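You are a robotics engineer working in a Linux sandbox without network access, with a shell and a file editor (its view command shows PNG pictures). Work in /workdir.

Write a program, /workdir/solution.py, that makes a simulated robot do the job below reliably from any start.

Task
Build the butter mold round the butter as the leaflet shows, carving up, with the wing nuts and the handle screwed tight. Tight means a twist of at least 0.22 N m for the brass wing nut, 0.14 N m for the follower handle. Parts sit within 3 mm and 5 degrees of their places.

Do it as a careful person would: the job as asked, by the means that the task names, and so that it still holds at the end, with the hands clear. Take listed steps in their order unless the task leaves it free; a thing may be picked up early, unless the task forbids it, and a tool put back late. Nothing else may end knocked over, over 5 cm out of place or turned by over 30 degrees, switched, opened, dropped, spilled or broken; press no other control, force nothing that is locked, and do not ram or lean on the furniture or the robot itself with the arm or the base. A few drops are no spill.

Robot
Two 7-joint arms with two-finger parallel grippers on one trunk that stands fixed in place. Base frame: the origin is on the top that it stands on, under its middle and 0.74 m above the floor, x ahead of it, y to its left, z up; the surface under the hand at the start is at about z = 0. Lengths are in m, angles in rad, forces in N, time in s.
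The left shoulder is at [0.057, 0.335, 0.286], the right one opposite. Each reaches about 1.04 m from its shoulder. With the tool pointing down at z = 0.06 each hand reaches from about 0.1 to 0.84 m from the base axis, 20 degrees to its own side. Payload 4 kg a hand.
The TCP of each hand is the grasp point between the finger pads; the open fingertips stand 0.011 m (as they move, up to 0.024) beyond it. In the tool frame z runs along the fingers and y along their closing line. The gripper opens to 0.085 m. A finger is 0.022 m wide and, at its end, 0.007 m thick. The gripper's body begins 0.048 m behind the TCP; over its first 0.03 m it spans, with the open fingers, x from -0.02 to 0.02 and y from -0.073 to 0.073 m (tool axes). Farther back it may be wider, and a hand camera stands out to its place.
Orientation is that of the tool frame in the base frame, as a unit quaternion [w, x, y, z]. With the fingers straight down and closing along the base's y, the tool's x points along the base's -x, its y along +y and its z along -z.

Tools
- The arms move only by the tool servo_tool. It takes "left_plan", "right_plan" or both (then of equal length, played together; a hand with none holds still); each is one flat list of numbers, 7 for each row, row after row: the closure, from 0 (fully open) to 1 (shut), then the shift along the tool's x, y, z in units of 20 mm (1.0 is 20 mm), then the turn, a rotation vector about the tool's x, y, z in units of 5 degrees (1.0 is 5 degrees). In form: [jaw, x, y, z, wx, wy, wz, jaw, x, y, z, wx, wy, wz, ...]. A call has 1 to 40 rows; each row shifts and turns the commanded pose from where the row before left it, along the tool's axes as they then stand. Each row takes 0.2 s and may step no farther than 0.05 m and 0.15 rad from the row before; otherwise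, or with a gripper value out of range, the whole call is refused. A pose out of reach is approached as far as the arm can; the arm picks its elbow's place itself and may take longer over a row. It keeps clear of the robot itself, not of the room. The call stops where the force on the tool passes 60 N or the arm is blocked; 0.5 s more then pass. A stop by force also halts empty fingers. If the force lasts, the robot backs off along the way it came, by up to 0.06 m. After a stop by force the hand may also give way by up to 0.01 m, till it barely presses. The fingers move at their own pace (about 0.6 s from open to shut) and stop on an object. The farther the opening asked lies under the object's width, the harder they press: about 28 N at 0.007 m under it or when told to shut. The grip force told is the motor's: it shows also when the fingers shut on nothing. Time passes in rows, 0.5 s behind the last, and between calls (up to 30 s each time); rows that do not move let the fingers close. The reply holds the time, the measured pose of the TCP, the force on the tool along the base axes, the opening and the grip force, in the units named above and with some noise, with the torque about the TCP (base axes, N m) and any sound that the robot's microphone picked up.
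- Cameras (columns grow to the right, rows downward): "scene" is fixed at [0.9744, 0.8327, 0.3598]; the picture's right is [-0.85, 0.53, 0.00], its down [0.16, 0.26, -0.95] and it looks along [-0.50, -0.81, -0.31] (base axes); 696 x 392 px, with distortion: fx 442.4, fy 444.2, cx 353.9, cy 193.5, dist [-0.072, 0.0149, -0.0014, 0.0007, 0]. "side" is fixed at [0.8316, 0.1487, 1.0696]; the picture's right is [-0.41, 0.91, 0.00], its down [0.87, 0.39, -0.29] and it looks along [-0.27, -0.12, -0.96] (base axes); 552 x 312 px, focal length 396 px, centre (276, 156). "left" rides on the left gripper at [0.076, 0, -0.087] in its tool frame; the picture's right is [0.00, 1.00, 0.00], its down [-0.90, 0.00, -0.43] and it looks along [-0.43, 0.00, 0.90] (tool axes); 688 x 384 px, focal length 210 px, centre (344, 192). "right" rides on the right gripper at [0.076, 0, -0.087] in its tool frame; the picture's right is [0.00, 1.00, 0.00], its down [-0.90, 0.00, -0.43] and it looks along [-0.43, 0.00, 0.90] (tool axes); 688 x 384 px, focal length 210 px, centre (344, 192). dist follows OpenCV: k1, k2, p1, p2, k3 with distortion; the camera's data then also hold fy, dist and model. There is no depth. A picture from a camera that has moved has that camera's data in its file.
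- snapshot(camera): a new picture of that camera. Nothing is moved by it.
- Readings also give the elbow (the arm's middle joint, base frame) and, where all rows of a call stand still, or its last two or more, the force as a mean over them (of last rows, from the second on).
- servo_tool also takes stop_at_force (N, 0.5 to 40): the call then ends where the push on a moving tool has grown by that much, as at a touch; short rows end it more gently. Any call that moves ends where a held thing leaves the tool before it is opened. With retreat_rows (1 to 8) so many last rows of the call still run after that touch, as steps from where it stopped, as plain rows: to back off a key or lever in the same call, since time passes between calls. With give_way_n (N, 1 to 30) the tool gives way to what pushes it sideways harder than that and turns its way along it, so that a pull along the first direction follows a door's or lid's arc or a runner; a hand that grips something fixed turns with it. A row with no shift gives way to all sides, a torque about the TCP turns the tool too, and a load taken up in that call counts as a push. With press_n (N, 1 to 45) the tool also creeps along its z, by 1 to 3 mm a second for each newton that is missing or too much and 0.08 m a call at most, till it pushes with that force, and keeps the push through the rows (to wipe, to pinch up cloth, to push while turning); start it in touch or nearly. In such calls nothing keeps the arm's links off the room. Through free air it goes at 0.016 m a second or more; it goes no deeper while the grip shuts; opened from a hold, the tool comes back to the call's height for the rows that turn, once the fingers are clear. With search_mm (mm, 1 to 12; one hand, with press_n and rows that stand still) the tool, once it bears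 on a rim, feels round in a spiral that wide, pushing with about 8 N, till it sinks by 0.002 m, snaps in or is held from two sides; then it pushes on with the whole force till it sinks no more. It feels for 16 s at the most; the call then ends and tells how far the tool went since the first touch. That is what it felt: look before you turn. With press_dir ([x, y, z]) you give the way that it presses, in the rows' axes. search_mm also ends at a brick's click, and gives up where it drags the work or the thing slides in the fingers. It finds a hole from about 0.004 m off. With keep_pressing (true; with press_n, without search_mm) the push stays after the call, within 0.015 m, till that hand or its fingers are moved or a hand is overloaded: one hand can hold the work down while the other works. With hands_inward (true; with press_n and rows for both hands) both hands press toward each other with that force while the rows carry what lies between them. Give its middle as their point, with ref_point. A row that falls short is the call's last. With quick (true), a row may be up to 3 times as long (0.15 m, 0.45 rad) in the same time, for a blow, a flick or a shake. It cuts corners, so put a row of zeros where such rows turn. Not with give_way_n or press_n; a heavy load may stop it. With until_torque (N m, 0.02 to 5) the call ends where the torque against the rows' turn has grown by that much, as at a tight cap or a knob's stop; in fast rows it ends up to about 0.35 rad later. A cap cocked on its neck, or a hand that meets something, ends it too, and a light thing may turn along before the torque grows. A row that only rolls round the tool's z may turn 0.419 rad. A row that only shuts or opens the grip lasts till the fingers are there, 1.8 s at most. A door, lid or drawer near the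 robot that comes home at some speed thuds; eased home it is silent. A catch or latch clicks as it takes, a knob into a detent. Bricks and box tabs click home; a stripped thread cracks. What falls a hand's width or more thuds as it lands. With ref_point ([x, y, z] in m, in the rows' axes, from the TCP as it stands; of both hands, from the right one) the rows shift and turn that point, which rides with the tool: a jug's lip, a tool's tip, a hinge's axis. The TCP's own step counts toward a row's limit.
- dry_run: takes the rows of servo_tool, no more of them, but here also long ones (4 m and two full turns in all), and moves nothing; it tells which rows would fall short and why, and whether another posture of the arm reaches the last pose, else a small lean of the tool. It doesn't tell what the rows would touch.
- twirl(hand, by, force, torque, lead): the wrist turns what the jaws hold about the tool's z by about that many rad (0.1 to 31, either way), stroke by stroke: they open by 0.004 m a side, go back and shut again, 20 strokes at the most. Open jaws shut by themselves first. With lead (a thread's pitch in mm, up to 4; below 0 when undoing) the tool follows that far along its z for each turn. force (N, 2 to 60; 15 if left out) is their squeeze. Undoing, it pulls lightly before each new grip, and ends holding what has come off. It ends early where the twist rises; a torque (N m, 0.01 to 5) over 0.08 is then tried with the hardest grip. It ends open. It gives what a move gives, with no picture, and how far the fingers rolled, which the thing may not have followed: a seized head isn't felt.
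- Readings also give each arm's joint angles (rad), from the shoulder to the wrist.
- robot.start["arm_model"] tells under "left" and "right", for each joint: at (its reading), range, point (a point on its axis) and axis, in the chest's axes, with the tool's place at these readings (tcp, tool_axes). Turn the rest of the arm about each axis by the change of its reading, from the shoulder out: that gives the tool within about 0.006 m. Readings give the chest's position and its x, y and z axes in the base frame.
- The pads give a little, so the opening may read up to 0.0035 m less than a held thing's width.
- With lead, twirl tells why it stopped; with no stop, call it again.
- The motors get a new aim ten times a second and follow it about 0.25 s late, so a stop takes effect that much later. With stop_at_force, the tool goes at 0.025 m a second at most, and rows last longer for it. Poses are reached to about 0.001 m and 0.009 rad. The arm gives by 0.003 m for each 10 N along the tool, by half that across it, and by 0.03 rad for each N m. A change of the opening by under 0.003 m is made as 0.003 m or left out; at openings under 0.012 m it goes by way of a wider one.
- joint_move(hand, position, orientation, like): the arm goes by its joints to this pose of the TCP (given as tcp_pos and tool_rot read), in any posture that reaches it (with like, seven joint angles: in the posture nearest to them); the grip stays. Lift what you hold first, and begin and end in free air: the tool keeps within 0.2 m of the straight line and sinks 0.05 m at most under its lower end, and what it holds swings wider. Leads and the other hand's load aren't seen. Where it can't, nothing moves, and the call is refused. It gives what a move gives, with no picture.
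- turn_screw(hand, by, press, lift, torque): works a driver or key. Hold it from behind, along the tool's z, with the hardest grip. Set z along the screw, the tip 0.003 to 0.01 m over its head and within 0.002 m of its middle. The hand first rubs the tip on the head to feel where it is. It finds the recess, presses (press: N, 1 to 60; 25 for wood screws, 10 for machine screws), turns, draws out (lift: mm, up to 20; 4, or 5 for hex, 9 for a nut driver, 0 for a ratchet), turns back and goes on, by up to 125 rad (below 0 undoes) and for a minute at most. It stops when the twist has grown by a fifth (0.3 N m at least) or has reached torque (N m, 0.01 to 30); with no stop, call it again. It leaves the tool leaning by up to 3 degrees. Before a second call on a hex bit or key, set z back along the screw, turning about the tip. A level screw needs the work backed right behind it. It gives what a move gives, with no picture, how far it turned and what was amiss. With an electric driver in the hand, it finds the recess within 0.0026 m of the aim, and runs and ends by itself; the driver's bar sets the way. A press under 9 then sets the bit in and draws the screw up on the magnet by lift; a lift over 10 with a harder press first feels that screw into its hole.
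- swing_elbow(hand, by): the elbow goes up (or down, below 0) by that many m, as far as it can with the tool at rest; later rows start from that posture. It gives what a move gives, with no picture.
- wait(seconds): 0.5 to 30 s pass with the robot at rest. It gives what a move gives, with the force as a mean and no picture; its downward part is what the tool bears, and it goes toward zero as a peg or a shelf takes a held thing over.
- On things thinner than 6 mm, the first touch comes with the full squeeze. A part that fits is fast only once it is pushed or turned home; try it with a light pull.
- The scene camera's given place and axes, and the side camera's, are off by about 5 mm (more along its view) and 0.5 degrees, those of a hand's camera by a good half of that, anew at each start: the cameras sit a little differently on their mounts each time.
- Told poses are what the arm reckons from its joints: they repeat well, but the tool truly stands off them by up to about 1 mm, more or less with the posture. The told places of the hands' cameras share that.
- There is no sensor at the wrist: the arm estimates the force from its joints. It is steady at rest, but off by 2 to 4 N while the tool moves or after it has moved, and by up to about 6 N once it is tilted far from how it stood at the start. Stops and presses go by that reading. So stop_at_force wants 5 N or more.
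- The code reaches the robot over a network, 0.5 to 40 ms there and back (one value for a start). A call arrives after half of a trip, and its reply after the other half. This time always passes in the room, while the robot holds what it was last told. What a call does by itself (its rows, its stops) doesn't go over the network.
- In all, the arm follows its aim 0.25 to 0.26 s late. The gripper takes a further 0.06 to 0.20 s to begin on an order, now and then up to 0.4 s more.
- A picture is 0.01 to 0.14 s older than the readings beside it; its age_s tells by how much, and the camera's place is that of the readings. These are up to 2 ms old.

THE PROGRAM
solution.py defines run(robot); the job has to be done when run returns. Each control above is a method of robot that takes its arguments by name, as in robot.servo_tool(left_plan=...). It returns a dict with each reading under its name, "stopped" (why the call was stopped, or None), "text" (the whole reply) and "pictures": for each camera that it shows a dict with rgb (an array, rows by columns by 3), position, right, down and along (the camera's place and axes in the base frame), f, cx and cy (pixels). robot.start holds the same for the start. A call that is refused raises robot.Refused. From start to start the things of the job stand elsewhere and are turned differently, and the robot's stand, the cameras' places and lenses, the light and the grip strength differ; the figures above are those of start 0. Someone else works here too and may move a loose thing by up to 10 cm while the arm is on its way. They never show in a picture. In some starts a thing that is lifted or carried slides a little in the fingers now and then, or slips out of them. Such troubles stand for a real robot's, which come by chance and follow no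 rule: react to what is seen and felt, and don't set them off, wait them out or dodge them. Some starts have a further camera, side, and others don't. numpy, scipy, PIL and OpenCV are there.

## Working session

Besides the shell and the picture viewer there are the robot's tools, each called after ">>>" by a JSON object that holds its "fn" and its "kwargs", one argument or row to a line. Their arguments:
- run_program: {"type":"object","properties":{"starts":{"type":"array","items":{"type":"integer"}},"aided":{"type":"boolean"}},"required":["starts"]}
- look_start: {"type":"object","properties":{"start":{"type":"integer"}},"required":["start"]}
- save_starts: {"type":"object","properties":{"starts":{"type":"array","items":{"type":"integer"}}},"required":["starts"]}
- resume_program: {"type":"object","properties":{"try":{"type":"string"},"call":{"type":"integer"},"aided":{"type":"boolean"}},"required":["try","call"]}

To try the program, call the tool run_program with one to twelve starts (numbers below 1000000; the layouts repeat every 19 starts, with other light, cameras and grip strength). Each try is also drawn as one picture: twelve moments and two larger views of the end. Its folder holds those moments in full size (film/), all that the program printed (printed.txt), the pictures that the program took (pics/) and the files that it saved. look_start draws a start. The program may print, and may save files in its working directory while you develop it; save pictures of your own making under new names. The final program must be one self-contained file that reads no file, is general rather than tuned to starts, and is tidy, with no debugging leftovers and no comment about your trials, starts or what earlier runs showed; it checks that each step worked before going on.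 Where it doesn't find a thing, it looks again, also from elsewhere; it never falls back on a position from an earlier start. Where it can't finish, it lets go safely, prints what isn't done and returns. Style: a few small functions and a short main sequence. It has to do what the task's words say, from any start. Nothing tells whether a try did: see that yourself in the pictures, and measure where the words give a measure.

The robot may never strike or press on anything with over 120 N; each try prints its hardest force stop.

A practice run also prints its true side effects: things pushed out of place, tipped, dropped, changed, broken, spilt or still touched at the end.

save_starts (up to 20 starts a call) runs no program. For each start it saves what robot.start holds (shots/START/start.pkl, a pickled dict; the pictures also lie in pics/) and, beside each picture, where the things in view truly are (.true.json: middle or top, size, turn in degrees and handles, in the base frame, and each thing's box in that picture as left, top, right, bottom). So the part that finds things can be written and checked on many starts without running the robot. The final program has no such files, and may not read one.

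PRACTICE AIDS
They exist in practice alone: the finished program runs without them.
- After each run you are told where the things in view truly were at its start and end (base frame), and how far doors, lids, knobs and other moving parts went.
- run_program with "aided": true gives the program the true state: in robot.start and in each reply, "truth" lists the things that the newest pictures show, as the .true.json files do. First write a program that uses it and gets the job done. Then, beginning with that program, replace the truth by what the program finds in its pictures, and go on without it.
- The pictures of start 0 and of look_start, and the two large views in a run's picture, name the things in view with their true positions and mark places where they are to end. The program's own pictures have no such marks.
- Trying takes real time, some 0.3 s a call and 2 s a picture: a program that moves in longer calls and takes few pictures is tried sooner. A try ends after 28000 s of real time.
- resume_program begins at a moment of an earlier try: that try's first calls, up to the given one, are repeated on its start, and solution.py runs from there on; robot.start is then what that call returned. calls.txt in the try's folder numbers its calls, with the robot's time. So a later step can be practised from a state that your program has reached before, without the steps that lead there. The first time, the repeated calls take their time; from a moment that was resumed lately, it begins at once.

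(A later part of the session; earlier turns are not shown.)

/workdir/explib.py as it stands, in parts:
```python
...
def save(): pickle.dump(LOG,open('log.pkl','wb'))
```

```bash
cd /workdir; ls runs/044_start405; cat runs/044_start405/printed.txt | tail -30; ls runs/044_start405/pics | grep png | sed -n '1,400p' | tr '\n' ' '; cat src/d_bench.py
```

```text
calls.txt
film
film.png
pics
printed.txt
solution.py
The wing nut is tight at 0.37 N m.
Setback: the left arm stopped in row 20 (left hand): the held thing left the tool; the commanded pose is now the measured one.
Setback: the fingers did not close on the wing nut.
Setback: the fingers did not close on the wing nut.
Setback: the fingers did not close on the wing nut.
Setback: the fingers did not close on the wing nut.
Setback: the fingers did not close on the wing nut.
Setback: the fingers did not close on the wing nut.
Setback: the fingers did not close on the wing nut.
Not done: the wing nut could not be added; no wing nut added; no follower added; no handle added.
000_left.png 000_right.png 000_scene.png 000_side.png 005_left.png 008_left.png 012_left.png 015_left.png 020_right.png 024_right.png 027_right.png 031_right.png 035_right.png 039_right.png 042_right.png 046_right.png 052_left.png 055_left.png 059_left.png 063_left.png 067_left.png 071_left.png 075_left.png 083_left.png 086_left.png 095_left.png 100_right.png 104_right.png 107_right.png 118_right.png 121_right.png 130_right.png 133_right.png 137_right.png 140_right.png 148_right.png 151_right.png 168_right.png 171_right.png 175_right.png 178_right.png 186_right.png 189_right.png 206_right.png 209_right.png 212_right.png 216_right.png 223_right.png 226_right.png 242_right.png 246_right.png 249_right.png 252_right.png 260_right.png 263_right.png 279_right.png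 288_right.png 293_left.png 296_left.png 299_left.png 306_left.png 315_left.png 318_left.png 321_left.png 325_left.png 332_left.png 339_left.png 343_left.png 346_left.png 349_left.png 357_left.png 442_left.png 445_left.png 448_left.png 451_left.png 460_left.png 466_left.png 469_left.png 472_left.png 475_left.png 478_left.png 482_left.png 485_left.png 488_left.png 497_left.png 501_left.png 504_left.png 507_left.png 510_left.png 514_left.png 517_left.png 520_left.png 529_left.png 532_left.png 536_left.png 539_left.png 542_left.png 545_left.png 549_left.png 552_left.png 560_left.png 563_left.png 566_left.png 569_left.png 572_left.png 576_left.png 579_left.png 582_left.png 591_left.png 594_left.png 597_left.png 601_left.png 604_left.png 607_left.png 610_left.png 614_left.png 617_left.png 620_left.png 623_left.png 627_right.png 630_right.png 633_right.png 636_right.png 641_left.png 644_left.png 647_left.png 655_left.png 658_left.png 661_left.png 664_left.png 667_left.png 671_left.png 674_left.png 677_left.png 686_left.png 689_left.png 692_left.png 695_left.png 698_left.png 702_left.png 705_left.png 708_left.png # ---------------------------------------------------------------- knowing where things are

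PARTS = {"plate": 1, "follower": 1, "side board": 2, "end board": 2, "yoke": 2, "handle": 1, "butter": 1, "wing nut": 2}
ONE_SIDED = "plate", "follower"
TABLE = (280, 730, -620, 620)
TRAY_FLOOR, ON_SUPPORTS = 4, 12
IN_PLACE = .45
DRAGS = [frame(x, y) for x, y in [(5, 0), (-5, 0), (0, 3), (0, -3)]]


def around(point, reach):
    return point[0] - reach, point[0] + reach, point[1] - reach, point[1] + reach


class Bench:
    """The arms, the loose things and the mold as far as it is built."""

    def __init__(self, robot):
        self.arms = [Arm(robot, "left"), Arm(robot, "right")]
        self.loose, self.mold, self.faults, self.failed_grips, self.blanks = [], [], [], [], []
        self.searches, self.lost, self.in_work = 0, {}, None

    @property
    def things(self):
        return self.mold + self.loose

    @property
    def base(self):
        return self.mold[0]

    @property
    def trays(self):
        return [thing for thing in self.loose if thing.kind == "tray"]

    @property
    def headroom(self):
        """The height above which the hands may travel."""
        resting = [thing for thing in self.things if all(thing is not arm.held for arm in self.arms)]
        return 15 + max([STUD_TOP] + [apply(t.pose, t.shape.points)[:, 2].max() for t in resting])

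    def built(self, kind):
        return [thing for thing in self.mold if thing.kind == kind]

    def arm_for(self, thing):
        return self.arms[int(thing.middle[1] < self.base.middle[1])]

    def other(self, arm):
        return self.arms[arm is self.arms[0]]

    def floor(self, point):
        """The height of the tray's floor or the table under a point."""
        return TRAY_FLOOR * any((abs(apply(inv(t.pose), point)) < t.shape.high)[:2].all() for t in self.trays)

    def wedged(self, thing):
        """Whether a nut stands with its hub in a tray's rim, so that the tray would come up with it."""
        hub = apply(thing.pose, [(0, 0, 9)])
        return thing.kind == "wing nut" and thing.pose[2, 2] > .99 and any(
            tray.shape.distance(apply(inv(tray.pose), hub))[0] < 1.5 for tray in self.trays)

    def clearance(self, shape, pose, ignore):
        """The gap between a shape at a pose and the table or anything known on it."""
        points = apply(pose, shape.points)
        gaps = [points[:, 2].min()]
        for thing in self.things:
            if thing is not ignore and apart(thing.pose, pose) < 400:
                gaps.append(thing.shape.distance(apply(inv(thing.pose), points)).min())
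                gaps.append(shape.distance(apply(inv(pose) @ thing.pose, thing.shape.points)).min())
        return min(gaps)

    def withdraw(self, arm):
        rest = tool_at(480, 450 * arm.sign, 250, 180 - 40 * arm.sign)
        if apart(arm.aim, rest) > 5:
            arm.travel(rest, self.headroom)

    def look_from(self, arm, pose):
        self.withdraw(self.other(arm))
        while self.clearance(hand_shape(85), pose, arm.held) < 25:
            pose = raised(pose, 15)
        arm.travel(pose, self.headroom)
        return arm.look()

    def circle(self, arm, point, distance, turns):
        """Pictures of a point from several sides, or from as near to those as the arm gets with ease."""
        middle, views = arm.outward(frame(*point)) + 180, []
        for turn, tilt in zip(turns, itertools.cycle((-20, 8))):
            ways = sorted(itertools.product((0, -20, 20, -45, 45), (0, 14, -14, 28)),
                          key=lambda way: abs(np.array(way)).sum())
            poses = (arm.facing(point, distance, middle + turn + yaw, tilt + more) for yaw, more in ways)
            views.append(self.look_from(arm, min(poses, key=lambda pose: max(arm.strain(pose), .6))))
        return views

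    def survey(self):
        """Pictures of the whole table, each time from somewhat other places."""
        dx, dy, yaw = [(0, 0, 180), (30, 70, 215), (10, -50, 145)][self.searches % 3]
        self.searches += 1
        views = []
        for arm in self.arms:
            arm.set_opening(85)
            own = [self.look_from(arm, tool_at(x + dx, (y + dy) * arm.sign, 210, yaw, -10))
                   for x, y in [(385, 400), (520, 400), (520, 150), (370, 150)]]
            arm.table_hue = table_hue(own)
            views += own
        return views

    def set_up(self):
        """Finds the base, calibrates both cameras on it, then finds the other things."""
        for _ in range(3):
            with contextlib.suppress(Trouble):
                views = self.survey()
                self.mold = search("base", views, [(330, 700, -250, 250)], [], 1)
                if self.mold and all(self.calibrated(arm) for arm in self.arms[::-1]):
                    return self.take_stock(views)
        raise Trouble("the base is not to be seen")

    def calibrated(self, arm):
        views = self.circle(arm, apply(self.base.pose, (0, 0, 30)), 255, (-125, -45, 45, 125))
        arm.mount = arm.told_mount
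        calibrate(arm, self.base, views)
        log("calibrated", to_twist(inv(arm.told_mount) @ arm.mount), to_twist(self.base.pose), [round(agreement(self.mold, [view], []), 2) for view in views])
        return all(agreement(self.mold, [view], []) > IN_PLACE for view in views)

    def take_stock(self, views):
        """Searches each tray and the table, but not where the leaflet with its drawings stands."""
        self.loose = search("tray", views, [TABLE], self.mold, 5)[:2]
        areas = [around(tray.middle, 140) for tray in self.loose]
        areas.append((min([area[0] - 60 for area in areas], default=TABLE[0]), *TABLE[1:]))
        for limit in (2, np.inf):  # The sure ones claim their room first.
            found = [thing for kind in PARTS if self.missing(kind) for thing in
                     search(kind, views, areas, self.things, self.missing(kind) + 2, fallen=self.searches > 1)]
            for thing in sorted(found, key=self.doubt):
                if self.doubt(thing) < limit and self.missing(thing.kind):
                    self.loose += [] if any(overlap(thing, other) for other in self.things) else [thing]

    def missing(self, kind):
        return PARTS[kind] - sum(thing.kind == kind for thing in self.things)

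    def forget(self, thing):
        """A part has got away: it is to be looked for round its last place and all over the table, by turns."""
        self.loose = [other for other in self.loose if other is not thing]
        self.lost.setdefault(thing.kind, [None]).insert(0, thing)

    def not_there(self, thing):
        """A close look has shown nothing: the part was moved, or it was something else."""
        self.blanks.append(thing.pose)
        self.loose.remove(thing)
        self.lost.setdefault(thing.kind, [thing, None])

    def doubt(self, thing, off_tray=1):
        """What lies off the trays, or where a close look has shown nothing, is less likely to be a part."""
        blanks = sum(apart(thing.pose, pose) < 20 for pose in self.blanks)
        return (1 + blanks + off_tray * (not self.floor(thing.middle))) / thing.score

    def mold_agrees(self, views, nudges=DRAGS):
        """Follows the base, which slides easily, with all that is on it."""
        was = self.base.pose
        shift(self.mold, frame(*was[:2, 3], 0, heading(was[:, 0])) @ inv(was))
        score = refit(self.mold, views, self.things, (2, 2, .3, .02, .02, 2), self.base.pose, nudges)
        log("mold", to_twist(inv(was) @ self.base.pose), score)
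        return score > IN_PLACE

    def find_mold(self, arm):
        """Looks for a mold that is no longer where it was."""
        for distance in (330, 400):
            views = self.circle(arm, self.base.middle, distance, (-80, 0, 80))
            moves = [inv(self.base.pose) @ pose
                     for pose in candidates("base", views, around(self.base.middle, 150), [], 6)]
            if self.mold_agrees(views, [move @ frame(yaw=180 * (move[0, 0] < 0)) for move in moves]):
                return
        raise Trouble("the mold is not to be seen")

    def rest_level(self, thing):
        """Sets a thing's height to that of the surface it rests on, which is known better than it is seen."""
        bottom = apply(thing.pose, thing.shape.points)[:, 2].min()
        level = min((self.floor(thing.middle), ON_SUPPORTS), key=lambda height: abs(height - bottom))
        leaning = thing.kind == "yoke" or thing.kind in BLOCKS and abs(thing.pose[2, :3]).max() < .999
        if abs(level - bottom) < 3.5 and not leaning:
            thing.pose = raised(thing.pose, level - bottom)

    def confirm(self, thing):
        """Looks closely at a loose thing from two sides; false if it is not there."""
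        arm = self.arm_for(thing)
        arm.set_opening(85)
        views = self.circle(arm, thing.middle, 130 + .6 * max(thing.shape.high - thing.shape.low), (-55, 55))
        others = [other for other in self.things if other is not thing]
        found = search(thing.kind, views, [around(thing.middle, 30)], others, 1, [thing.pose])
        if thing.kind in self.lost and not (found and found[0].score > .6):
            guesses = [t.pose for t in found] + tumbled(thing.kind, views, thing.middle, others, 25)
            found = search(thing.kind, views, [], others, 1, guesses)
        if not found:
            return False
        thing.pose = found[0].pose
        self.rest_level(thing)
        if thing.kind in ONE_SIDED and thing.pose[2, 2] > .7 and not any(top_shows(view, thing) for view in views):
            thing.pose = thing.flipped(frame(pitch=180))
        score = agreement([thing], views, others)
        log("confirm", to_twist(thing.pose), score)
        return score > (.7 if found[0].score < .3 else .35 if thing.kind == "wing nut" else .5)

    def look_round(self, lost):
        """Looks from all round the place where a part got away, for however it has come to lie."""
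        point, arm = np.r_[lost.middle[:2], 40], self.arm_for(lost)
        arm.set_opening(85)
        self.searches += 1
        views = self.circle(arm, point, 290, np.arange(-140, 121, 65) + 20 * (self.searches % 3 - 1))
        if apart(lost.pose, self.base.pose) < 250 and not self.mold_agrees(views):
            self.find_mold(arm)
        guesses = [lost.pose, *tumbled(lost.kind, views, point, self.things)]
        found = search(lost.kind, views, [around(point, 200)], self.things, 3, guesses, fallen=True)
        if found:
            self.in_work = min(found, key=lambda thing: self.doubt(thing, off_tray=0))
            self.loose.append(self.in_work)

    def look_for(self, kind):
        """Searches where a missing part was last seen, or else the whole table."""
        if self.searches > 16:
            raise Trouble("all searches were in vain")
        turns = self.lost.get(kind, [None])
        turns.append(turns.pop(0))
        if turns[-1]:
            return self.look_round(turns[-1])
        views = self.survey()
        if not self.mold_agrees(views):
            self.find_mold(self.arms[0])
        self.take_stock(views)

    def find(self, kind):
        """A loose part of that kind, seen from close by: the one in work, or else the handiest."""
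        for _ in range(7):
            with contextlib.suppress(Trouble):
                if self.missing(kind) and (kind in self.lost or all(t.kind != kind for t in self.loose)):
                    self.look_for(kind)
                thing = min((t for t in self.loose if t.kind == kind), default=None, key=lambda t: (
                    t is not self.in_work, self.doubt(t) > 4.5, not t.upright, apart(t.pose, self.base.pose)))
                if thing and self.confirm(thing):
                    self.in_work = thing
                    if not self.missing(kind):
                        self.lost.pop(kind, None)
                    return thing
                if thing:
                    self.not_there(thing)
        raise Trouble(f"no {kind} is to be seen")
```

```bash
cd /workdir; cat src/e_steps.py
```

```text
# ---------------------------------------------------------------- picking up

LYING = frame(roll=90)


class Grip:
    """A way to hold a part: the width between the pads, the fingertips' pose in the part's frame,
    whether they have to feel for the floor first, and how much it falls short of a firm hold."""

    def __init__(self, width, tips, off_floor=False, weakness=0):
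        self.width, self.open, self.off_floor, self.weakness = width, min(width + 12, WIDE_OPEN), off_floor, weakness
        self.pose = tips @ frame(z=-finger_reach(width))


@functools.cache
def grips(kind):
    """The ways to hold an upright part from above, the better ones first."""
    width, tip_height, yaw, offsets = {
        "plate": (56, 3, 0, (25, -25, 35, -35)),
        "butter": (52, 30, 0, (0, 12, -12, 24, -24)),
        "side board": (12, 73, 0, (0,)),
        "end board": (65, 58, 90, (0,)),
        "yoke": (18, 19, 0, (0,)),
        "wing nut": (4.2, 11, 0, (0,)),
        "follower": (56, 8, 0, (0,)),
        "handle": (32, 31, 0, (0,)),
    }[kind]
    turns = range(0, 360, 30) if kind == "handle" else (0, 180)
    return [Grip(width, tool_at(x, 0, tip_height, yaw + turn)) for x in offsets for turn in turns]


def ease(bench, arm, thing, pose, grip):
    """How much room the hand has round a part at a pose, less the arm's strain and the grip's failures."""
    tool = raised(pose @ grip.pose, 5 * grip.off_floor)
    room = min(bench.clearance(hand_shape(round(opening)), tool, thing) for opening in (grip.width, grip.open))
    return min(room, 4) - 4 * arm.strain(tool) - 2 * bench.failed_grips.count(grip) - grip.weakness


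def best(options, merit):
    """The option with the most merit; of equal ones the first."""
    if not options:
        raise Trouble("there is no room to do it")
    merits = np.array([merit(option) for option in options])
    log("best", len(merits), merits.max(), np.argmax(merits - .01 * np.arange(len(merits))))
    return options[np.argmax(merits - .01 * np.arange(len(merits)))]


def grasp_frame(thing):
    """The part's pose; a round one that lies is taken as rolled till its x is level, as the pads will roll it."""
    if thing.upright or thing.kind in BLOCKS:
        return thing.pose
    axis = thing.pose[:3, 2]
    rise = np.degrees(np.arcsin(axis[2])) if thing.kind == "handle" else 0
    return frame(*thing.pose[:3, 3], heading(axis) + 90, roll=90 - rise)


def pinch(arm, width):
    """A light hold, taken anew if the thing has given way under it."""
    for squeeze in (2.8, 3.7, 4.6):
        arm.work_fingers(width + 3.5)
        arm.work_fingers(width - squeeze)
        arm.work_fingers(width - squeeze)
        log("pinch", arm.opening, arm.read("finger_force"))
        if arm.read("finger_force") > 3:
            return


def close_on(arm, thing, grip, tool):
    """Grips a part whose grip lies at that tool pose; the pads centre it between them."""
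    if thing.kind == "butter":
        pinch(arm, grip.width)
    else:
        arm.work_fingers(grip.width - 8)
    off = to_twist(inv(arm.tool) @ tool) * (1, 0, not grip.off_floor, 0, 1, 0)
    arm.held, arm.grip, arm.in_hand = thing, grip, from_twist(off) @ inv(grip.pose)
    log("width", arm.opening, arm.read("finger_force"))


def edge_over(arm, tool, grip):
    """Over a part that barely fits, one finger goes down first and nudges it against its pad."""
    tip = tool @ frame(y=grip.open / 2, z=finger_reach(grip.width))
    poses = [tip @ frame(0, y, z, roll=8) @ inv(tip) @ tool for y, z in [(3, -20), (3, -2), (-2.5, -2)]]
    arm.feel_to(*poses)
    return tool @ frame(y=-2.2)


def pick(bench, arm, thing, grip):
    """Looks at the part once more from just above, takes it and lifts it."""
    def backed(tool, distance):
        return tool @ frame(z=-distance) if thing.upright or thing.kind in BLOCKS else raised(tool, distance)

    arm.set_opening(max(grip.open, 50))
    view = bench.look_from(arm, backed(grasp_frame(thing) @ grip.pose, 45))
    rocking = .1 if thing.kind in BLOCKS else 1
    spread = freedom(thing) * (.1, .1, .1, rocking, rocking, .15)
    log("pick", thing.kind, to_twist(thing.pose))
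    if refit([thing], [view], bench.things, spread, frame(*thing.middle)) < .35:
        bench.not_there(thing)
        raise Trouble(f"the {thing.kind} is not where it was")
    tool = grasp_frame(thing) @ grip.pose
    start = backed(tool, 45)
    arm.set_opening(grip.open)
    arm.move(raised(start, arm.aim[2, 3] - start[2, 3]))
    if grip.open < grip.width + 4:
        tool = edge_over(arm, tool, grip)
        gap = arm.feel_to(tool)
    else:
        gap = arm.feel_to(start, backed(tool, 20), raised(tool, -12 * grip.off_floor)) - 12 * grip.off_floor
    log("pick gap", gap, to_twist(inv(tool) @ arm.tool))
    bench.failed_grips.append(grip)
    if gap > 3 + 2.5 * grip.off_floor:
        raise Trouble(f"the fingers met something at the {thing.kind}")
    if grip.off_floor:
        tool = arm.tool
        arm.move(raised(tool, 1.5))
    close_on(arm, thing, grip, tool)
    arm.origin = thing.pose
    if not arm.gripping:
        bench.blanks.append(thing.pose)
        raise Trouble(f"the fingers did not close on the {thing.kind}")
    bench.failed_grips.pop()
    arm.move(raised(arm.aim, 40))


def refit_held(bench, arm, view):
    """Measures how the part sits in the fingers, where it may have slid or tipped."""
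    slides = [frame(x, 0, z, pitch=pitch) for x, z, pitch in [(4, 0, 0), (-4, 0, 0), (0, 6, 0), (0, 0, 6), (0, 0, -6)]]
    axes = view.tool @ frame(z=finger_reach(arm.opening) - 5)
    refit([arm.held], [view], bench.things, (1, .15, 1, .05, .5, .1), axes, slides, .15)
    log("held", to_twist(inv(axes) @ arm.held.pose @ inv(arm.in_hand) @ inv(view.tool) @ axes), arm.opening)
    arm.in_hand = inv(view.tool) @ arm.held.pose


def let_go(arm, opening):
    """Opens the fingers and draws them back along themselves and up."""
    arm.work_fingers(opening)
    if arm.held:
        arm.held.pose, arm.held = arm.tool @ arm.in_hand, None
    back = arm.aim @ frame(z=-25)
    arm.move(back, raised(back, 35))


# ---------------------------------------------------------------- standing up a part that lies

def lying_tips(along, depth, yaw, tilt=0):
    return inv(LYING) @ tool_at(0, -along, 0, yaw, tilt) @ frame(z=depth)


@functools.cache
def raising_grips(kind):
    """Grips from which the hand, by tilting back, can stand the part up; each with the lean left at setting down."""
    if kind == "wing nut":
        return [(Grip(36, inv(LYING) @ tool_at(0, -along, -8, 90, tilt) @ frame(x=-11), off_floor=True), 30 - tilt)
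                for tilt, along in [(10, 18), (10, 22), (7, 25)]]
    return [(Grip(32, lying_tips(37, depth, 90, tilt)), lean)
            for depth in (8, 5) for tilt, lean in [(35, 0), (28, 2), (20, 5), (12, 8)]]


@functools.cache
def shifting_grips(kind):
    """Grips from straight above on a part that lies: across it, or from end to end."""
    across, lengthwise = {
        "wing nut": ([(36, along, 8) for along in (14, 21, 8, 24)], [(19, 9.5, 5)]),
        "handle": ([(32, 37, 7), (32, 46, 7), (32, 37, 4), (26, 6, 6), (26, -2, 6)], [(53, 26.5, 7), (53, 26.5, 4)]),
    }[kind]
    ways = [*itertools.product(lengthwise, (0, 180), (0, 6, -6)), *itertools.product(across, (90, 270), (0,))]
    return [Grip(width, lying_tips(along, depth, yaw) @ frame(x), off_floor=depth == 8)
            for (width, along, depth), yaw, x in ways]


def bare_place(bench, arm, attitudes, taker):
    """A place clear of the mold and of clutter, within the taker's reach, to set down what the arm holds."""
    middle = (560, 180 * arm.sign) if taker is arm else (480, bench.base.middle[1] + 160 * arm.sign)
    height = max(200, bench.headroom + arm.lowest(DOWN))
    view = bench.look_from(arm, tool_at(middle[0] - 20, middle[1], height, 180, -10))
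    view.clear *= view.free_of([arm.held])
    shape = arm.held.shape
    overhang = shape.high[0] - 9 if shape.high[0] > 30 else 0

    @functools.cache
    def mess_at(*foot):
        return 2 * clutter(view, foot, 12) + clutter(view, foot, 24) + clutter(view, foot, 36)

    def merit(mess, place):
        room = bench.clearance(shape, raised(place, 5), arm.held)
        return ease(bench, arm, arm.held, raised(place, 5), arm.grip) + min(0, room - 3) - 4 * mess

    ways = []
    for x, y, attitude in itertools.product(range(-100, 101, 20), range(160, -161, -20), attitudes):
        spot = middle[0] + x, middle[1] + y * arm.sign
        place = frame(*spot, bench.floor((*spot, 0)))
        feet = apply(place, np.linspace(-1, 1, 1 + 2 * int(overhang / 28 + .99))[:, None] * overhang * attitude[:3, 0])
        if taker.reaches(place) and bench.base.shape.distance(apply(inv(bench.base.pose), feet)).min() > 90 - overhang:
            mess = max(mess_at(*foot) for foot in (feet / 4).round() * 4)
            ways.append((mess + (place[2, 3] < TRAY_FLOOR), place @ attitude))
    ways.sort(key=lambda way: way[0] + arm.strain(way[1] @ arm.grip.pose))
    return best(ways[:60], lambda way: merit(*way))[1]


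def stand_up(bench, thing):
    """Stands up a nut or the handle; where the hand has no room for that, lays it on a bare spot first."""
    arm, lying = bench.arm_for(thing), grasp_frame(thing)
    ways = raising_grips(thing.kind)
    if thing.kind == "wing nut" and thing.pose[2, 2] < -.3:  # It rests on its wings, and first has to lie on its hub.
        ways = [(ways[-1][0], ways[-1][1] + 35)]
    grip, lean = best(ways, lambda way: ease(bench, arm, thing, lying, way[0]) - way[1] / 40)
    attitudes = [frame(yaw=90 - turn * arm.sign, roll=lean) for turn in (105, 90, 120)]
    if ease(bench, arm, thing, lying, grip) < 1:
        grip = best(shifting_grips(thing.kind), lambda grip: ease(bench, arm, thing, lying, grip))
        attitudes = [frame(yaw=turn * arm.sign - heading(lying[:, 2])) @ frame(*-lying[:3, 3]) @ lying
                     for turn in (45, 15, 75)]
    attitudes = [raised(attitude, -apply(attitude, thing.shape.points)[:, 2].min()) for attitude in attitudes]
    pick(bench, arm, thing, grip)
    set_down(bench, arm, bare_place(bench, arm, attitudes, arm))


def set_down(bench, arm, place):
    down = place @ inv(arm.in_hand)
    arm.travel(raised(down, 20), bench.headroom)
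    arm.feel_to(raised(down, -5))
    let_go(arm, arm.grip.open + 2)


def set_upright(bench, arm, taker):
    set_down(bench, arm, bare_place(bench, arm, [frame(yaw=yaw) for yaw in range(0, 360, 45)], taker))


def pass_on(bench, thing, taker):
    """Sets a part down where the other arm can take it."""
    arm = bench.other(taker)
    pick(bench, arm, thing, best(grips(thing.kind), lambda grip: ease(bench, arm, thing, thing.pose, grip)))
    set_upright(bench, arm, taker)


# ---------------------------------------------------------------- turning a part that has fallen

MEETING_POINT = 520, 0, 300


@functools.cache
def all_round_grips(kind):
    """Grips on a part's block from every side, straight or slanted."""
    height, half_sizes = BLOCKS[kind]
    ways = []
    for turn in Rotation.create_group("O").as_rotvec(degrees=True):
        axes = from_twist(np.r_[0, 0, height, turn])
        along, across, deep = abs(half_sizes @ axes[:3, :3]).round(1)
        offsets = np.unique(np.linspace(-1, 1, 5) * np.clip(along - 14, 0, 45))
        for x, slant in itertools.product(offsets, (0, 25, -25, 45, -45)):
            if 2 * across < WIDE_OPEN - (10 if slant else 1):
                depth = min(2 * deep - 3 - 11 * abs(np.sin(np.radians(slant))), 18)
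                tips = axes @ frame(x, 0, depth - deep, pitch=slant)
                ways.append(Grip(2 * across, tips, weakness=(abs(x) + abs(slant)) / 45))
    return [grip for grip in ways
            if hand_shape(round(grip.width + 4)).distance(apply(inv(grip.pose), SHAPES[kind].points)).min() > 1.5]


def meeting(giver, give, take):
    """The part's pose in the air at which both hands reach it from above, each from its own side."""
    up, side = -unit(give.pose[:3, 2] + take.pose[:3, 2]), unit(take.pose[:3, 2] - give.pose[:3, 2]) * giver.sign
    pose = frame(*MEETING_POINT)
    pose[:3, :3] = np.cross(side, up), side, up
    return pose @ frame(*-(give.pose[:3, 3] + take.pose[:3, 3]) / 2)


def meeting_ease(bench, giver, give, take):
    """How much room the hands have between them, less the arms' strain."""
    pose = meeting(giver, give, take)
    giving_hand = apply(inv(take.pose) @ give.pose, hand_shape(round(give.open)).points)
    room = hand_shape(round(take.open)).distance(giving_hand).min()
    strain = giver.strain(pose @ give.pose) + bench.other(giver).strain(pose @ take.pose)
    return min(room - 18, 0) - 4 * strain - take.weakness


def hand_over(bench, giver, take):
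    """The other hand takes the held part over in the air."""
    taker, thing = bench.other(giver), giver.held
    pose = meeting(giver, giver.grip, take)
    giver.travel(pose @ inv(giver.in_hand), bench.headroom)
    refit_held(bench, giver, giver.look())
    tool = thing.pose @ take.pose
    try:
        taker.set_opening(take.open)
        taker.travel(tool @ frame(z=-170), bench.headroom)
        taker.move(tool @ frame(z=-45))
        taker.feel_to(tool, force=10)
        close_on(taker, thing, take, tool)
        taker.origin = frame(560, 180 * taker.sign, TRAY_FLOOR)
    finally:
        free = giver if taker.gripping else taker
        free.held = None
        free.work_fingers((giver.grip if free is giver else take).open)
        free.move(free.aim @ frame(z=-170))
        bench.withdraw(free)
    if free is taker:
        raise Trouble(f"the other hand did not get the {thing.kind}")
    refit_held(bench, taker, taker.look())


def turn_upright(bench, thing):
    """Takes a part as it lies and sets it upright on a bare spot; by the other hand, if this one is not on its top."""
    arm = bench.arm_for(thing)
    on_top = [grip for grip in all_round_grips(thing.kind) if grip.pose[2, 2] < -.7]
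    merits = {grip: ease(bench, arm, thing, thing.pose, grip)
              for grip in all_round_grips(thing.kind) if (thing.pose @ grip.pose)[2, 2] < -.6}
    ways = [(give, take) for give in sorted(merits, key=merits.get)[-24:] for take in on_top
            if take is give or -.8 < give.pose[:3, 2] @ take.pose[:3, 2] < .7]
    give, take = best(ways, lambda way: merits[way[0]]
                      + (0 if way[0] is way[1] else meeting_ease(bench, arm, *way) - 2))
    log("turn", merits[give], give.width, tool_numbers(give.pose), take.width, tool_numbers(take.pose), tool_numbers(thing.pose @ give.pose))
    pick(bench, arm, thing, give)
    if take is not give:
        hand_over(bench, arm, take)
        arm = bench.other(arm)
    set_upright(bench, arm, arm)


def fetch(bench, kind, seat):
    """A loose part of that kind, seen standing upright, and an arm that reaches both it and its seat."""
    for _ in range(8):
        thing = bench.find(kind)
        if bench.wedged(thing):
            raise Trouble(f"the {kind} is wedged in the tray's rim")
        near = bench.arm_for(thing)
        arm = max((near, bench.other(near)), key=lambda arm: arm.reaches(seat))
        handy = max(ease(bench, near, thing, thing.pose, grip) for grip in grips(kind)) > -3
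        log("fetch", kind, max(ease(bench, near, thing, thing.pose, grip) for grip in grips(kind)))
        if kind in BLOCKS and not (thing.upright and handy):
            turn_upright(bench, thing)
        elif not thing.upright:
            stand_up(bench, thing)
        elif arm is near or arm.reaches(thing.pose):
            return thing, arm
        else:
            pass_on(bench, thing, arm)
    raise Trouble(f"the {kind} does not stay upright")


# ---------------------------------------------------------------- screwing

Thread = collections.namedtuple("Thread", "lead torque stiffness push")
FREE_RUN = 4.4


def twist_so_far(readings, stiffness):
    """The twist that best explains noisy (angle, torque) readings: none up to some angle, then rising steadily."""
    angles, torques = np.transpose(readings)
    ramps = stiffness * np.maximum(angles - angles[-1] + np.arange(100)[:, None], 0)
    return ramps[(torques - ramps).var(1).argmin(), -1]


def screw_tight(arm, thread):
    """Turns by steps that shrink as the twist rises, with a new hold each half turn; false if it does not come tight.

    The torque reads true only just after a turn and is off anew each time, so small steps take a run-up and
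    several readings have to agree. The push keeps the mold from turning along.
    """
    start, angle, twists, readings = arm.aim, 0, [0], [(-99, 0)] * 3

    def turned_to(angle, back, push=0.):
        return start @ frame(z=push + thread.lead * angle / 360, yaw=angle - back)

    for back in range(0, 3600, 180):
        arm.work_fingers(0)
        if arm.opening < 2:
            raise Trouble(f"the {arm.held.kind} came off its stud")
        while angle - back < (240 if twists[-1] > .12 else 170):
            step = np.clip(.7 * thread.torque - twists[-1], .01, .14) / thread.stiffness
            if thread.lead * angle / 360 < FREE_RUN:
                step = 90
            push = thread.push if twists[-1] > .1 else 2
            way = (0, step - 8, step) if step < 8 else np.linspace(0, step, int(step / 23) + 2)
            arm.play([turned_to(angle + more, back, push) for more in way])
            angle += step
            readings.append((angle, arm.read("torque")[2]))
            twists.append(twist_so_far(readings, thread.stiffness))
            log("   at", angle, readings[-1][1], twists[-1], arm.opening, arm.read("force"), to_twist(inv(turned_to(angle, back)) @ arm.tool))
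            if min(twists[-5:]) > thread.torque:
                print(f"The {arm.held.kind} is tight at {twists[-1]:.2f} N m.")
                return True
        arm.set_opening(50)
        arm.play([turned_to(angle, back + more) for more in (0, *np.linspace(0, 180, 9))])
        arm.aim = raised(arm.aim, .7 * (arm.tool[2, 3] - arm.aim[2, 3]))
    return False


# ---------------------------------------------------------------- adding a part to the mold

class Step(typing.NamedTuple):
    """A part's seat on its holder, and heights above that: where the part enters, is surely in, and is lowered to."""
    kind: str
    seat: np.ndarray
    entry: float
    inside: float = 3
    stop: float = -2
    thread: Thread = None
    holder: str = "base"


NUT_THREAD = Thread(lead=1, torque=.31, stiffness=.0062, push=4)
HANDLE_THREAD = Thread(lead=2, torque=.23, stiffness=.009, push=2)
LEAFLET = [
    Step("plate", frame(z=30), 7),
    Step("butter", frame(z=42), 6),
    Step("side board", frame(0, -35, 16), 14, 11.3, 8.5),
    Step("side board", frame(0, 35, 16, 180), 14, 11.3, 8.5),
    Step("end board", frame(66.7, 0, 30, 90), 70, 18, 14),
    Step("end board", frame(-66.7, 0, 30, 90), 70, 18, 14),
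    Step("yoke", frame(STUD_X, 0, 84, 90), 24),
    Step("yoke", frame(-STUD_X, 0, 84, 90), 24),
    Step("wing nut", frame(STUD_X, 0, 116), 8, 6.9, 3.2, NUT_THREAD),
    Step("wing nut", frame(-STUD_X, 0, 116), 8, 6.9, 3.2, NUT_THREAD),
    Step("follower", frame(z=94), 6),
    Step("handle", frame(z=16), 10, 8.9, 5.2, HANDLE_THREAD, "follower"),
]


def seat_of(bench, step):
    return bench.built(step.holder)[0].pose @ step.seat


def plan(bench, arm, thing, step):
    """The grip, and the step with its seat turned, that suit the hand at both ends."""
    seat = seat_of(bench, step)
    if step.thread:
        grip = best(grips(thing.kind), lambda grip: ease(bench, arm, thing, thing.pose, grip))
        turn = arm.posture(seat @ grip.pose)[3] + 110
    else:
        turns = (0,) if thing.kind == "side board" else (0, 180)
        grip, turn = best(list(itertools.product(grips(thing.kind), turns)),
                          lambda way: ease(bench, arm, thing, thing.pose, way[0])
                          + ease(bench, arm, thing, seat @ frame(z=max(0, step.stop), yaw=way[1]), way[0]))
    return grip, step._replace(seat=step.seat @ frame(yaw=turn))


def measure(bench, arm):
    """Measures the held part and the mold in one picture; false if the mold is not there."""
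    view = arm.look()
    if not arm.gripping:
        raise Trouble(f"the {arm.held.kind} slipped out")
    refit_held(bench, arm, view)
    return bench.mold_agrees([view])


def hover(bench, arm, step):
    """Brings the held part to just over its seat."""
    for _ in range(3):
        over = raised(seat_of(bench, step), step.entry + 12) @ inv(arm.in_hand)
        height = max(0, bench.headroom + arm.lowest(over) - over[2, 3])
        arm.travel(raised(over, height), bench.headroom)
        if not measure(bench, arm):
            bench.find_mold(arm)
            continue
        over = raised(seat_of(bench, step), step.entry + 12) @ inv(arm.in_hand)
        if height < 20 or arm.feel_to(raised(over, height), over) < 3 and measure(bench, arm):
            return
    raise Trouble(f"the way to the {step.kind}'s seat is not clear")


def lower(arm, seat, step):
    """Lowers the held part into a seat, feeling for the way in if it lands on an edge; false if it stays stuck."""
    tool = seat @ inv(arm.in_hand)
    bottom = (seat @ arm.grip.pose)[2, 3] + step.stop
    arm.settle(raised(tool, step.entry + 3), apply(seat, (0, 0, step.entry + 3)))
    for attempt in range(3):
        arm.feel_to(raised(arm.aim, min(0, bottom - arm.tool[2, 3])), force=TOUCH + 3 * attempt)
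        height = arm.tool[2, 3] - max(tool[2, 3], bottom - step.stop)
        log("lowered", height, arm.tool[2, 3] - bottom, arm.read("force"))
        if not arm.gripping:
            raise Trouble(f"the {arm.held.kind} slipped out")
        if height < step.inside:
            return True
        if height > step.entry - 1.5 and step.kind != "side board":  # Its fingers would follow it into the butter.
            arm.play([arm.aim] * 2, press_n=8, search_mm=3)
            arm.rest()
            log("searched", to_twist(inv(tool) @ arm.tool))
            if step.thread:
                return True
    return False


def put_in(bench, arm, step):
    """Carries the held part into its seat. If it slips out right over that, the hand follows it down."""
    try:
        for _ in range(3):
            hover(bench, arm, step)
            if lower(arm, seat_of(bench, step), step):
                return
        raise Trouble(f"the {step.kind} does not go in")
    except Trouble:
        tool = raised(seat_of(bench, step), step.inside) @ arm.grip.pose
        if arm.gripping or np.linalg.norm((arm.tool - tool)[:2, 3]) > 10:
            raise
        log("slipped over the seat")
        arm.work_fingers(arm.grip.open)
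        arm.feel_to(raised(tool, 0 if step.thread else step.entry))


def sits(bench, thing, views):
    """Whether the pictures show the part within 3 mm and 5 degrees of its seat."""
    step, seat = thing.step, seat_of(bench, thing.step)
    if step.thread:
        seat = seat @ frame(yaw=heading(inv(seat) @ thing.pose[:, 0]))
    thing.pose = seat
    nudges, play = [frame(x) for x in (0, 3, -3)], 1
    if step.kind == "end board":  # It has play in its slots, and may even leave one of them.
        nudges, play = nudges + [frame(x, y, yaw=-1.9 * y * np.sign(x)) for x in (4, -4) for y in (2.5, -2.5)], 4
    score = refit([thing], views, bench.things, (play, 1, .15, .1, .1, 1), seat, nudges)
    off = to_twist(inv(seat) @ thing.pose)
    log("sits", thing.kind, off, score)
    return score > .3 and np.linalg.norm(off[:3]) < 3 and np.linalg.norm(off[3:5 if step.thread else 6]) < 5


def pressed_home(bench, arm, board, shove=False):
    """Presses on a board's top, and can shove it into line by that; true if the top is as low as it should be."""
    seat, opening = seat_of(bench, board.step), 34 * (board.kind == "end board")
    spot = apply(bench.base.pose, board.step.seat[:3, 3] * (.865, 1, 0))  # Clear of the yoke.
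    yaw = tool_numbers(arm.aim)[3]
    top = tool_at(*spot[:2], WALL_TOP + finger_reach(opening), yaw + wrap(heading(bench.base.pose[:, 0]) - yaw, 180))
    x, y, _, _, _, turn = to_twist(inv(seat) @ board.pose) * shove
    offs = frame(x, y, yaw=turn), frame(x, -y / 2, yaw=-turn / 4), frame(-1.6 * np.sign(x))  # The pads lag behind.
    start, *shoves = (seat @ off @ inv(seat) @ top for off in offs)
    arm.work_fingers(opening)
    arm.travel(raised(start, 50), bench.headroom)
    gap = arm.feel_to(raised(start, 18), raised(start, -4)) - 4
    log("pressed", gap, x, y, turn)
    if shove:
        arm.move(*(raised(pose, gap - 2.5) for pose in (start, *shoves)))
    arm.move(raised(arm.aim, 10))
    let_go(arm, 50)
    board.pose = raised(seat, gap)
    return gap < 2.5


def seated(bench, arm, thing):
    """Checks a part that was just let go, looking again from round about if in doubt."""
    for again in (False, True):
        views = bench.circle(arm, thing.middle, 230, (-90, 0, 90)) if again else [arm.look()]
        if bench.mold_agrees(views) and sits(bench, thing, views):
            if thing.kind not in ONE_SIDED or any(top_shows(view, thing) for view in views):
                return True
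    return False


def centred(bench, arm, board):
    """Checks a board; an end board that stands to one side is shoved back to the middle."""
    for shoves_left in (3, 2, 1, 0):
        in_place = seated(bench, arm, board)
        off = np.linalg.norm((inv(seat_of(bench, board.step)) @ board.pose)[:2, 3])
        if board.kind == "side board" or not 1.4 < off < 8 or not shoves_left:
            return in_place
        pressed_home(bench, arm, board, shove=True)


def centre_end_boards(bench):
    """They wander in their slots while the nuts are turned."""
    for board in bench.built("end board"):
        over = tool_at(*board.middle[:2], 185, heading(board.middle - bench.base.middle))
        arm = min(bench.arms, key=lambda arm: arm.strain(over))
        with contextlib.suppress(Trouble):
            bench.withdraw(bench.other(arm))
            arm.set_opening(50)
            arm.travel(over, bench.headroom)
            centred(bench, arm, board)


def add_part(bench, step):
    thing, arm = fetch(bench, step.kind, seat_of(bench, step))
    grip, step = plan(bench, arm, thing, step)
    thing.step = step
    pick(bench, arm, thing, grip)
    put_in(bench, arm, step)
    arm.origin = None
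    tight = step.thread and screw_tight(arm, step.thread)
    if "board" in step.kind:
        arm.work_fingers(grip.width + 1.5)
    let_go(arm, 50 if step.thread else grip.open)
    if "board" in step.kind:  # It slides the last of its way by itself.
        in_place = pressed_home(bench, arm, thing) and centred(bench, arm, thing)
    else:
        in_place = seated(bench, arm, thing)
    if not (in_place or tight):
        bench.forget(thing)
        raise Trouble(f"the {step.kind} is not in its seat")
    if step.thread and not tight:
        bench.faults.append(f"the {step.kind} does not come tight")
    if step.kind in ("plate", "side board"):
        thing.pose = seat_of(bench, step)
    bench.loose.remove(thing)
    bench.mold.append(thing)


def free_hands(bench):
    """Puts back what a hand still holds, unless that is in its seat, and lifts the hands."""
    for arm in bench.arms:
        with contextlib.suppress(Trouble):
            if arm.held and not arm.gripping:
                arm.held.pose = arm.tool @ arm.in_hand
                bench.forget(arm.held)
            elif arm.held and arm.origin is not None:
                arm.travel(raised(arm.origin, 30) @ inv(arm.in_hand), bench.headroom)
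                lower(arm, arm.origin, Step(arm.held.kind, arm.origin, 15))
        with contextlib.suppress(Trouble):
            if arm.held or arm.aim[2, 3] < bench.headroom:
                let_go(arm, max(arm.opening, arm.grip.open if arm.grip else 0))


def do(bench, step):
    bench.failed_grips.clear()
    if step.kind == "follower":
        centre_end_boards(bench)
    for _ in range(8):
        try:
            return add_part(bench, step)
        except Trouble as trouble:
            print(f"Setback: {trouble}.")
            log("SETBACK", trouble)
            free_hands(bench)
    raise Trouble(f"the {step.kind} could not be added")


def inspect(bench):
    """A last look round the finished mold; the plate and the butter are hidden in it."""
    views = bench.circle(bench.arms[0], apply(bench.base.pose, (0, 0, 80)), 230, (-110, -40, 40, 110))
    bench.mold_agrees(views)
    bench.faults += [f"a {thing.kind} is not seen in its seat"
                     for thing in bench.mold[3:] if not sits(bench, thing, views)]


def run(robot):
    bench, to_do = Bench(robot), list(LEAFLET)
    try:
        bench.set_up()
        while to_do:
            do(bench, to_do[0])
            to_do.pop(0)
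        inspect(bench)
    except Exception as trouble:  # Whatever went wrong, the hands are to let go and clear the table.
        bench.faults += [str(trouble)] + [f"no {step.kind} added" for step in to_do]
    free_hands(bench)
    for arm in bench.arms:
        with contextlib.suppress(Trouble):
            bench.withdraw(arm)
    print("Not done: " + "; ".join(bench.faults) + "." if bench.faults else "The mold is built and screwed tight.")
```

```bash
cd /workdir; cat > /tmp/t.py <<'E'
from PIL import Image, ImageDraw
import glob
names=['055_left','343_left','346_left','349_left','442_left','445_left','448_left','451_left','460_left','466_left','482_left','485_left']
W=Image.new('RGB',(688*3,384*4))
for i,n in enumerate(names):
    im=Image.open(f'runs/044_start405/pics/{n}.png').convert('RGB')
    ImageDraw.Draw(im).text((5,5),n,fill=(255,0,0))
    W.paste(im,((i%3)*688,(i//3)*384))
W.save('v/a.png')
E
python /tmp/t.py; sed -n '440,500p' runs/044_start405/calls.txt | cut -c1-200
```

```text
440 812.9 s servo_tool
441 814.0 s wait
442 814.0 s snapshot
443 814.8 s servo_tool
444 817.9 s servo_tool
445 818.6 s servo_tool
446 820.2 s servo_tool
447 821.7 s servo_tool
448 822.7 s servo_tool
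449 830.6 s servo_tool
450 831.7 s wait
451 831.7 s snapshot
452 834.1 s servo_tool
453 835.1 s wait
454 835.1 s snapshot
455 838.1 s servo_tool
456 839.1 s wait
457 839.2 s snapshot
458 842.0 s servo_tool
459 843.0 s wait
460 843.0 s snapshot
461 845.8 s servo_tool
462 846.8 s wait
463 846.9 s snapshot
464 882.4 s servo_tool
465 883.5 s wait
466 883.5 s snapshot
467 888.5 s servo_tool
468 889.5 s wait
469 889.6 s snapshot
470 904.4 s servo_tool
471 905.5 s wait
472 905.5 s snapshot
473 906.3 s servo_tool
474 909.4 s servo_tool
475 910.1 s servo_tool
476 911.5 s servo_tool
477 913.0 s servo_tool
478 914.0 s servo_tool
479 921.9 s servo_tool
480 923.0 s wait
481 923.0 s snapshot
482 925.8 s servo_tool
483 926.8 s wait
484 926.8 s snapshot
485 929.8 s servo_tool
486 930.9 s wait
487 930.9 s snapshot
488 933.7 s servo_tool
489 934.7 s wait
490 934.7 s snapshot
491 937.5 s servo_tool
492 938.5 s wait
493 938.6 s snapshot
494 974.7 s servo_tool
495 975.8 s wait
496 975.8 s snapshot
497 980.8 s servo_tool
498 981.8 s wait
499 981.9 s snapshot
500 996.5 s servo_tool
```

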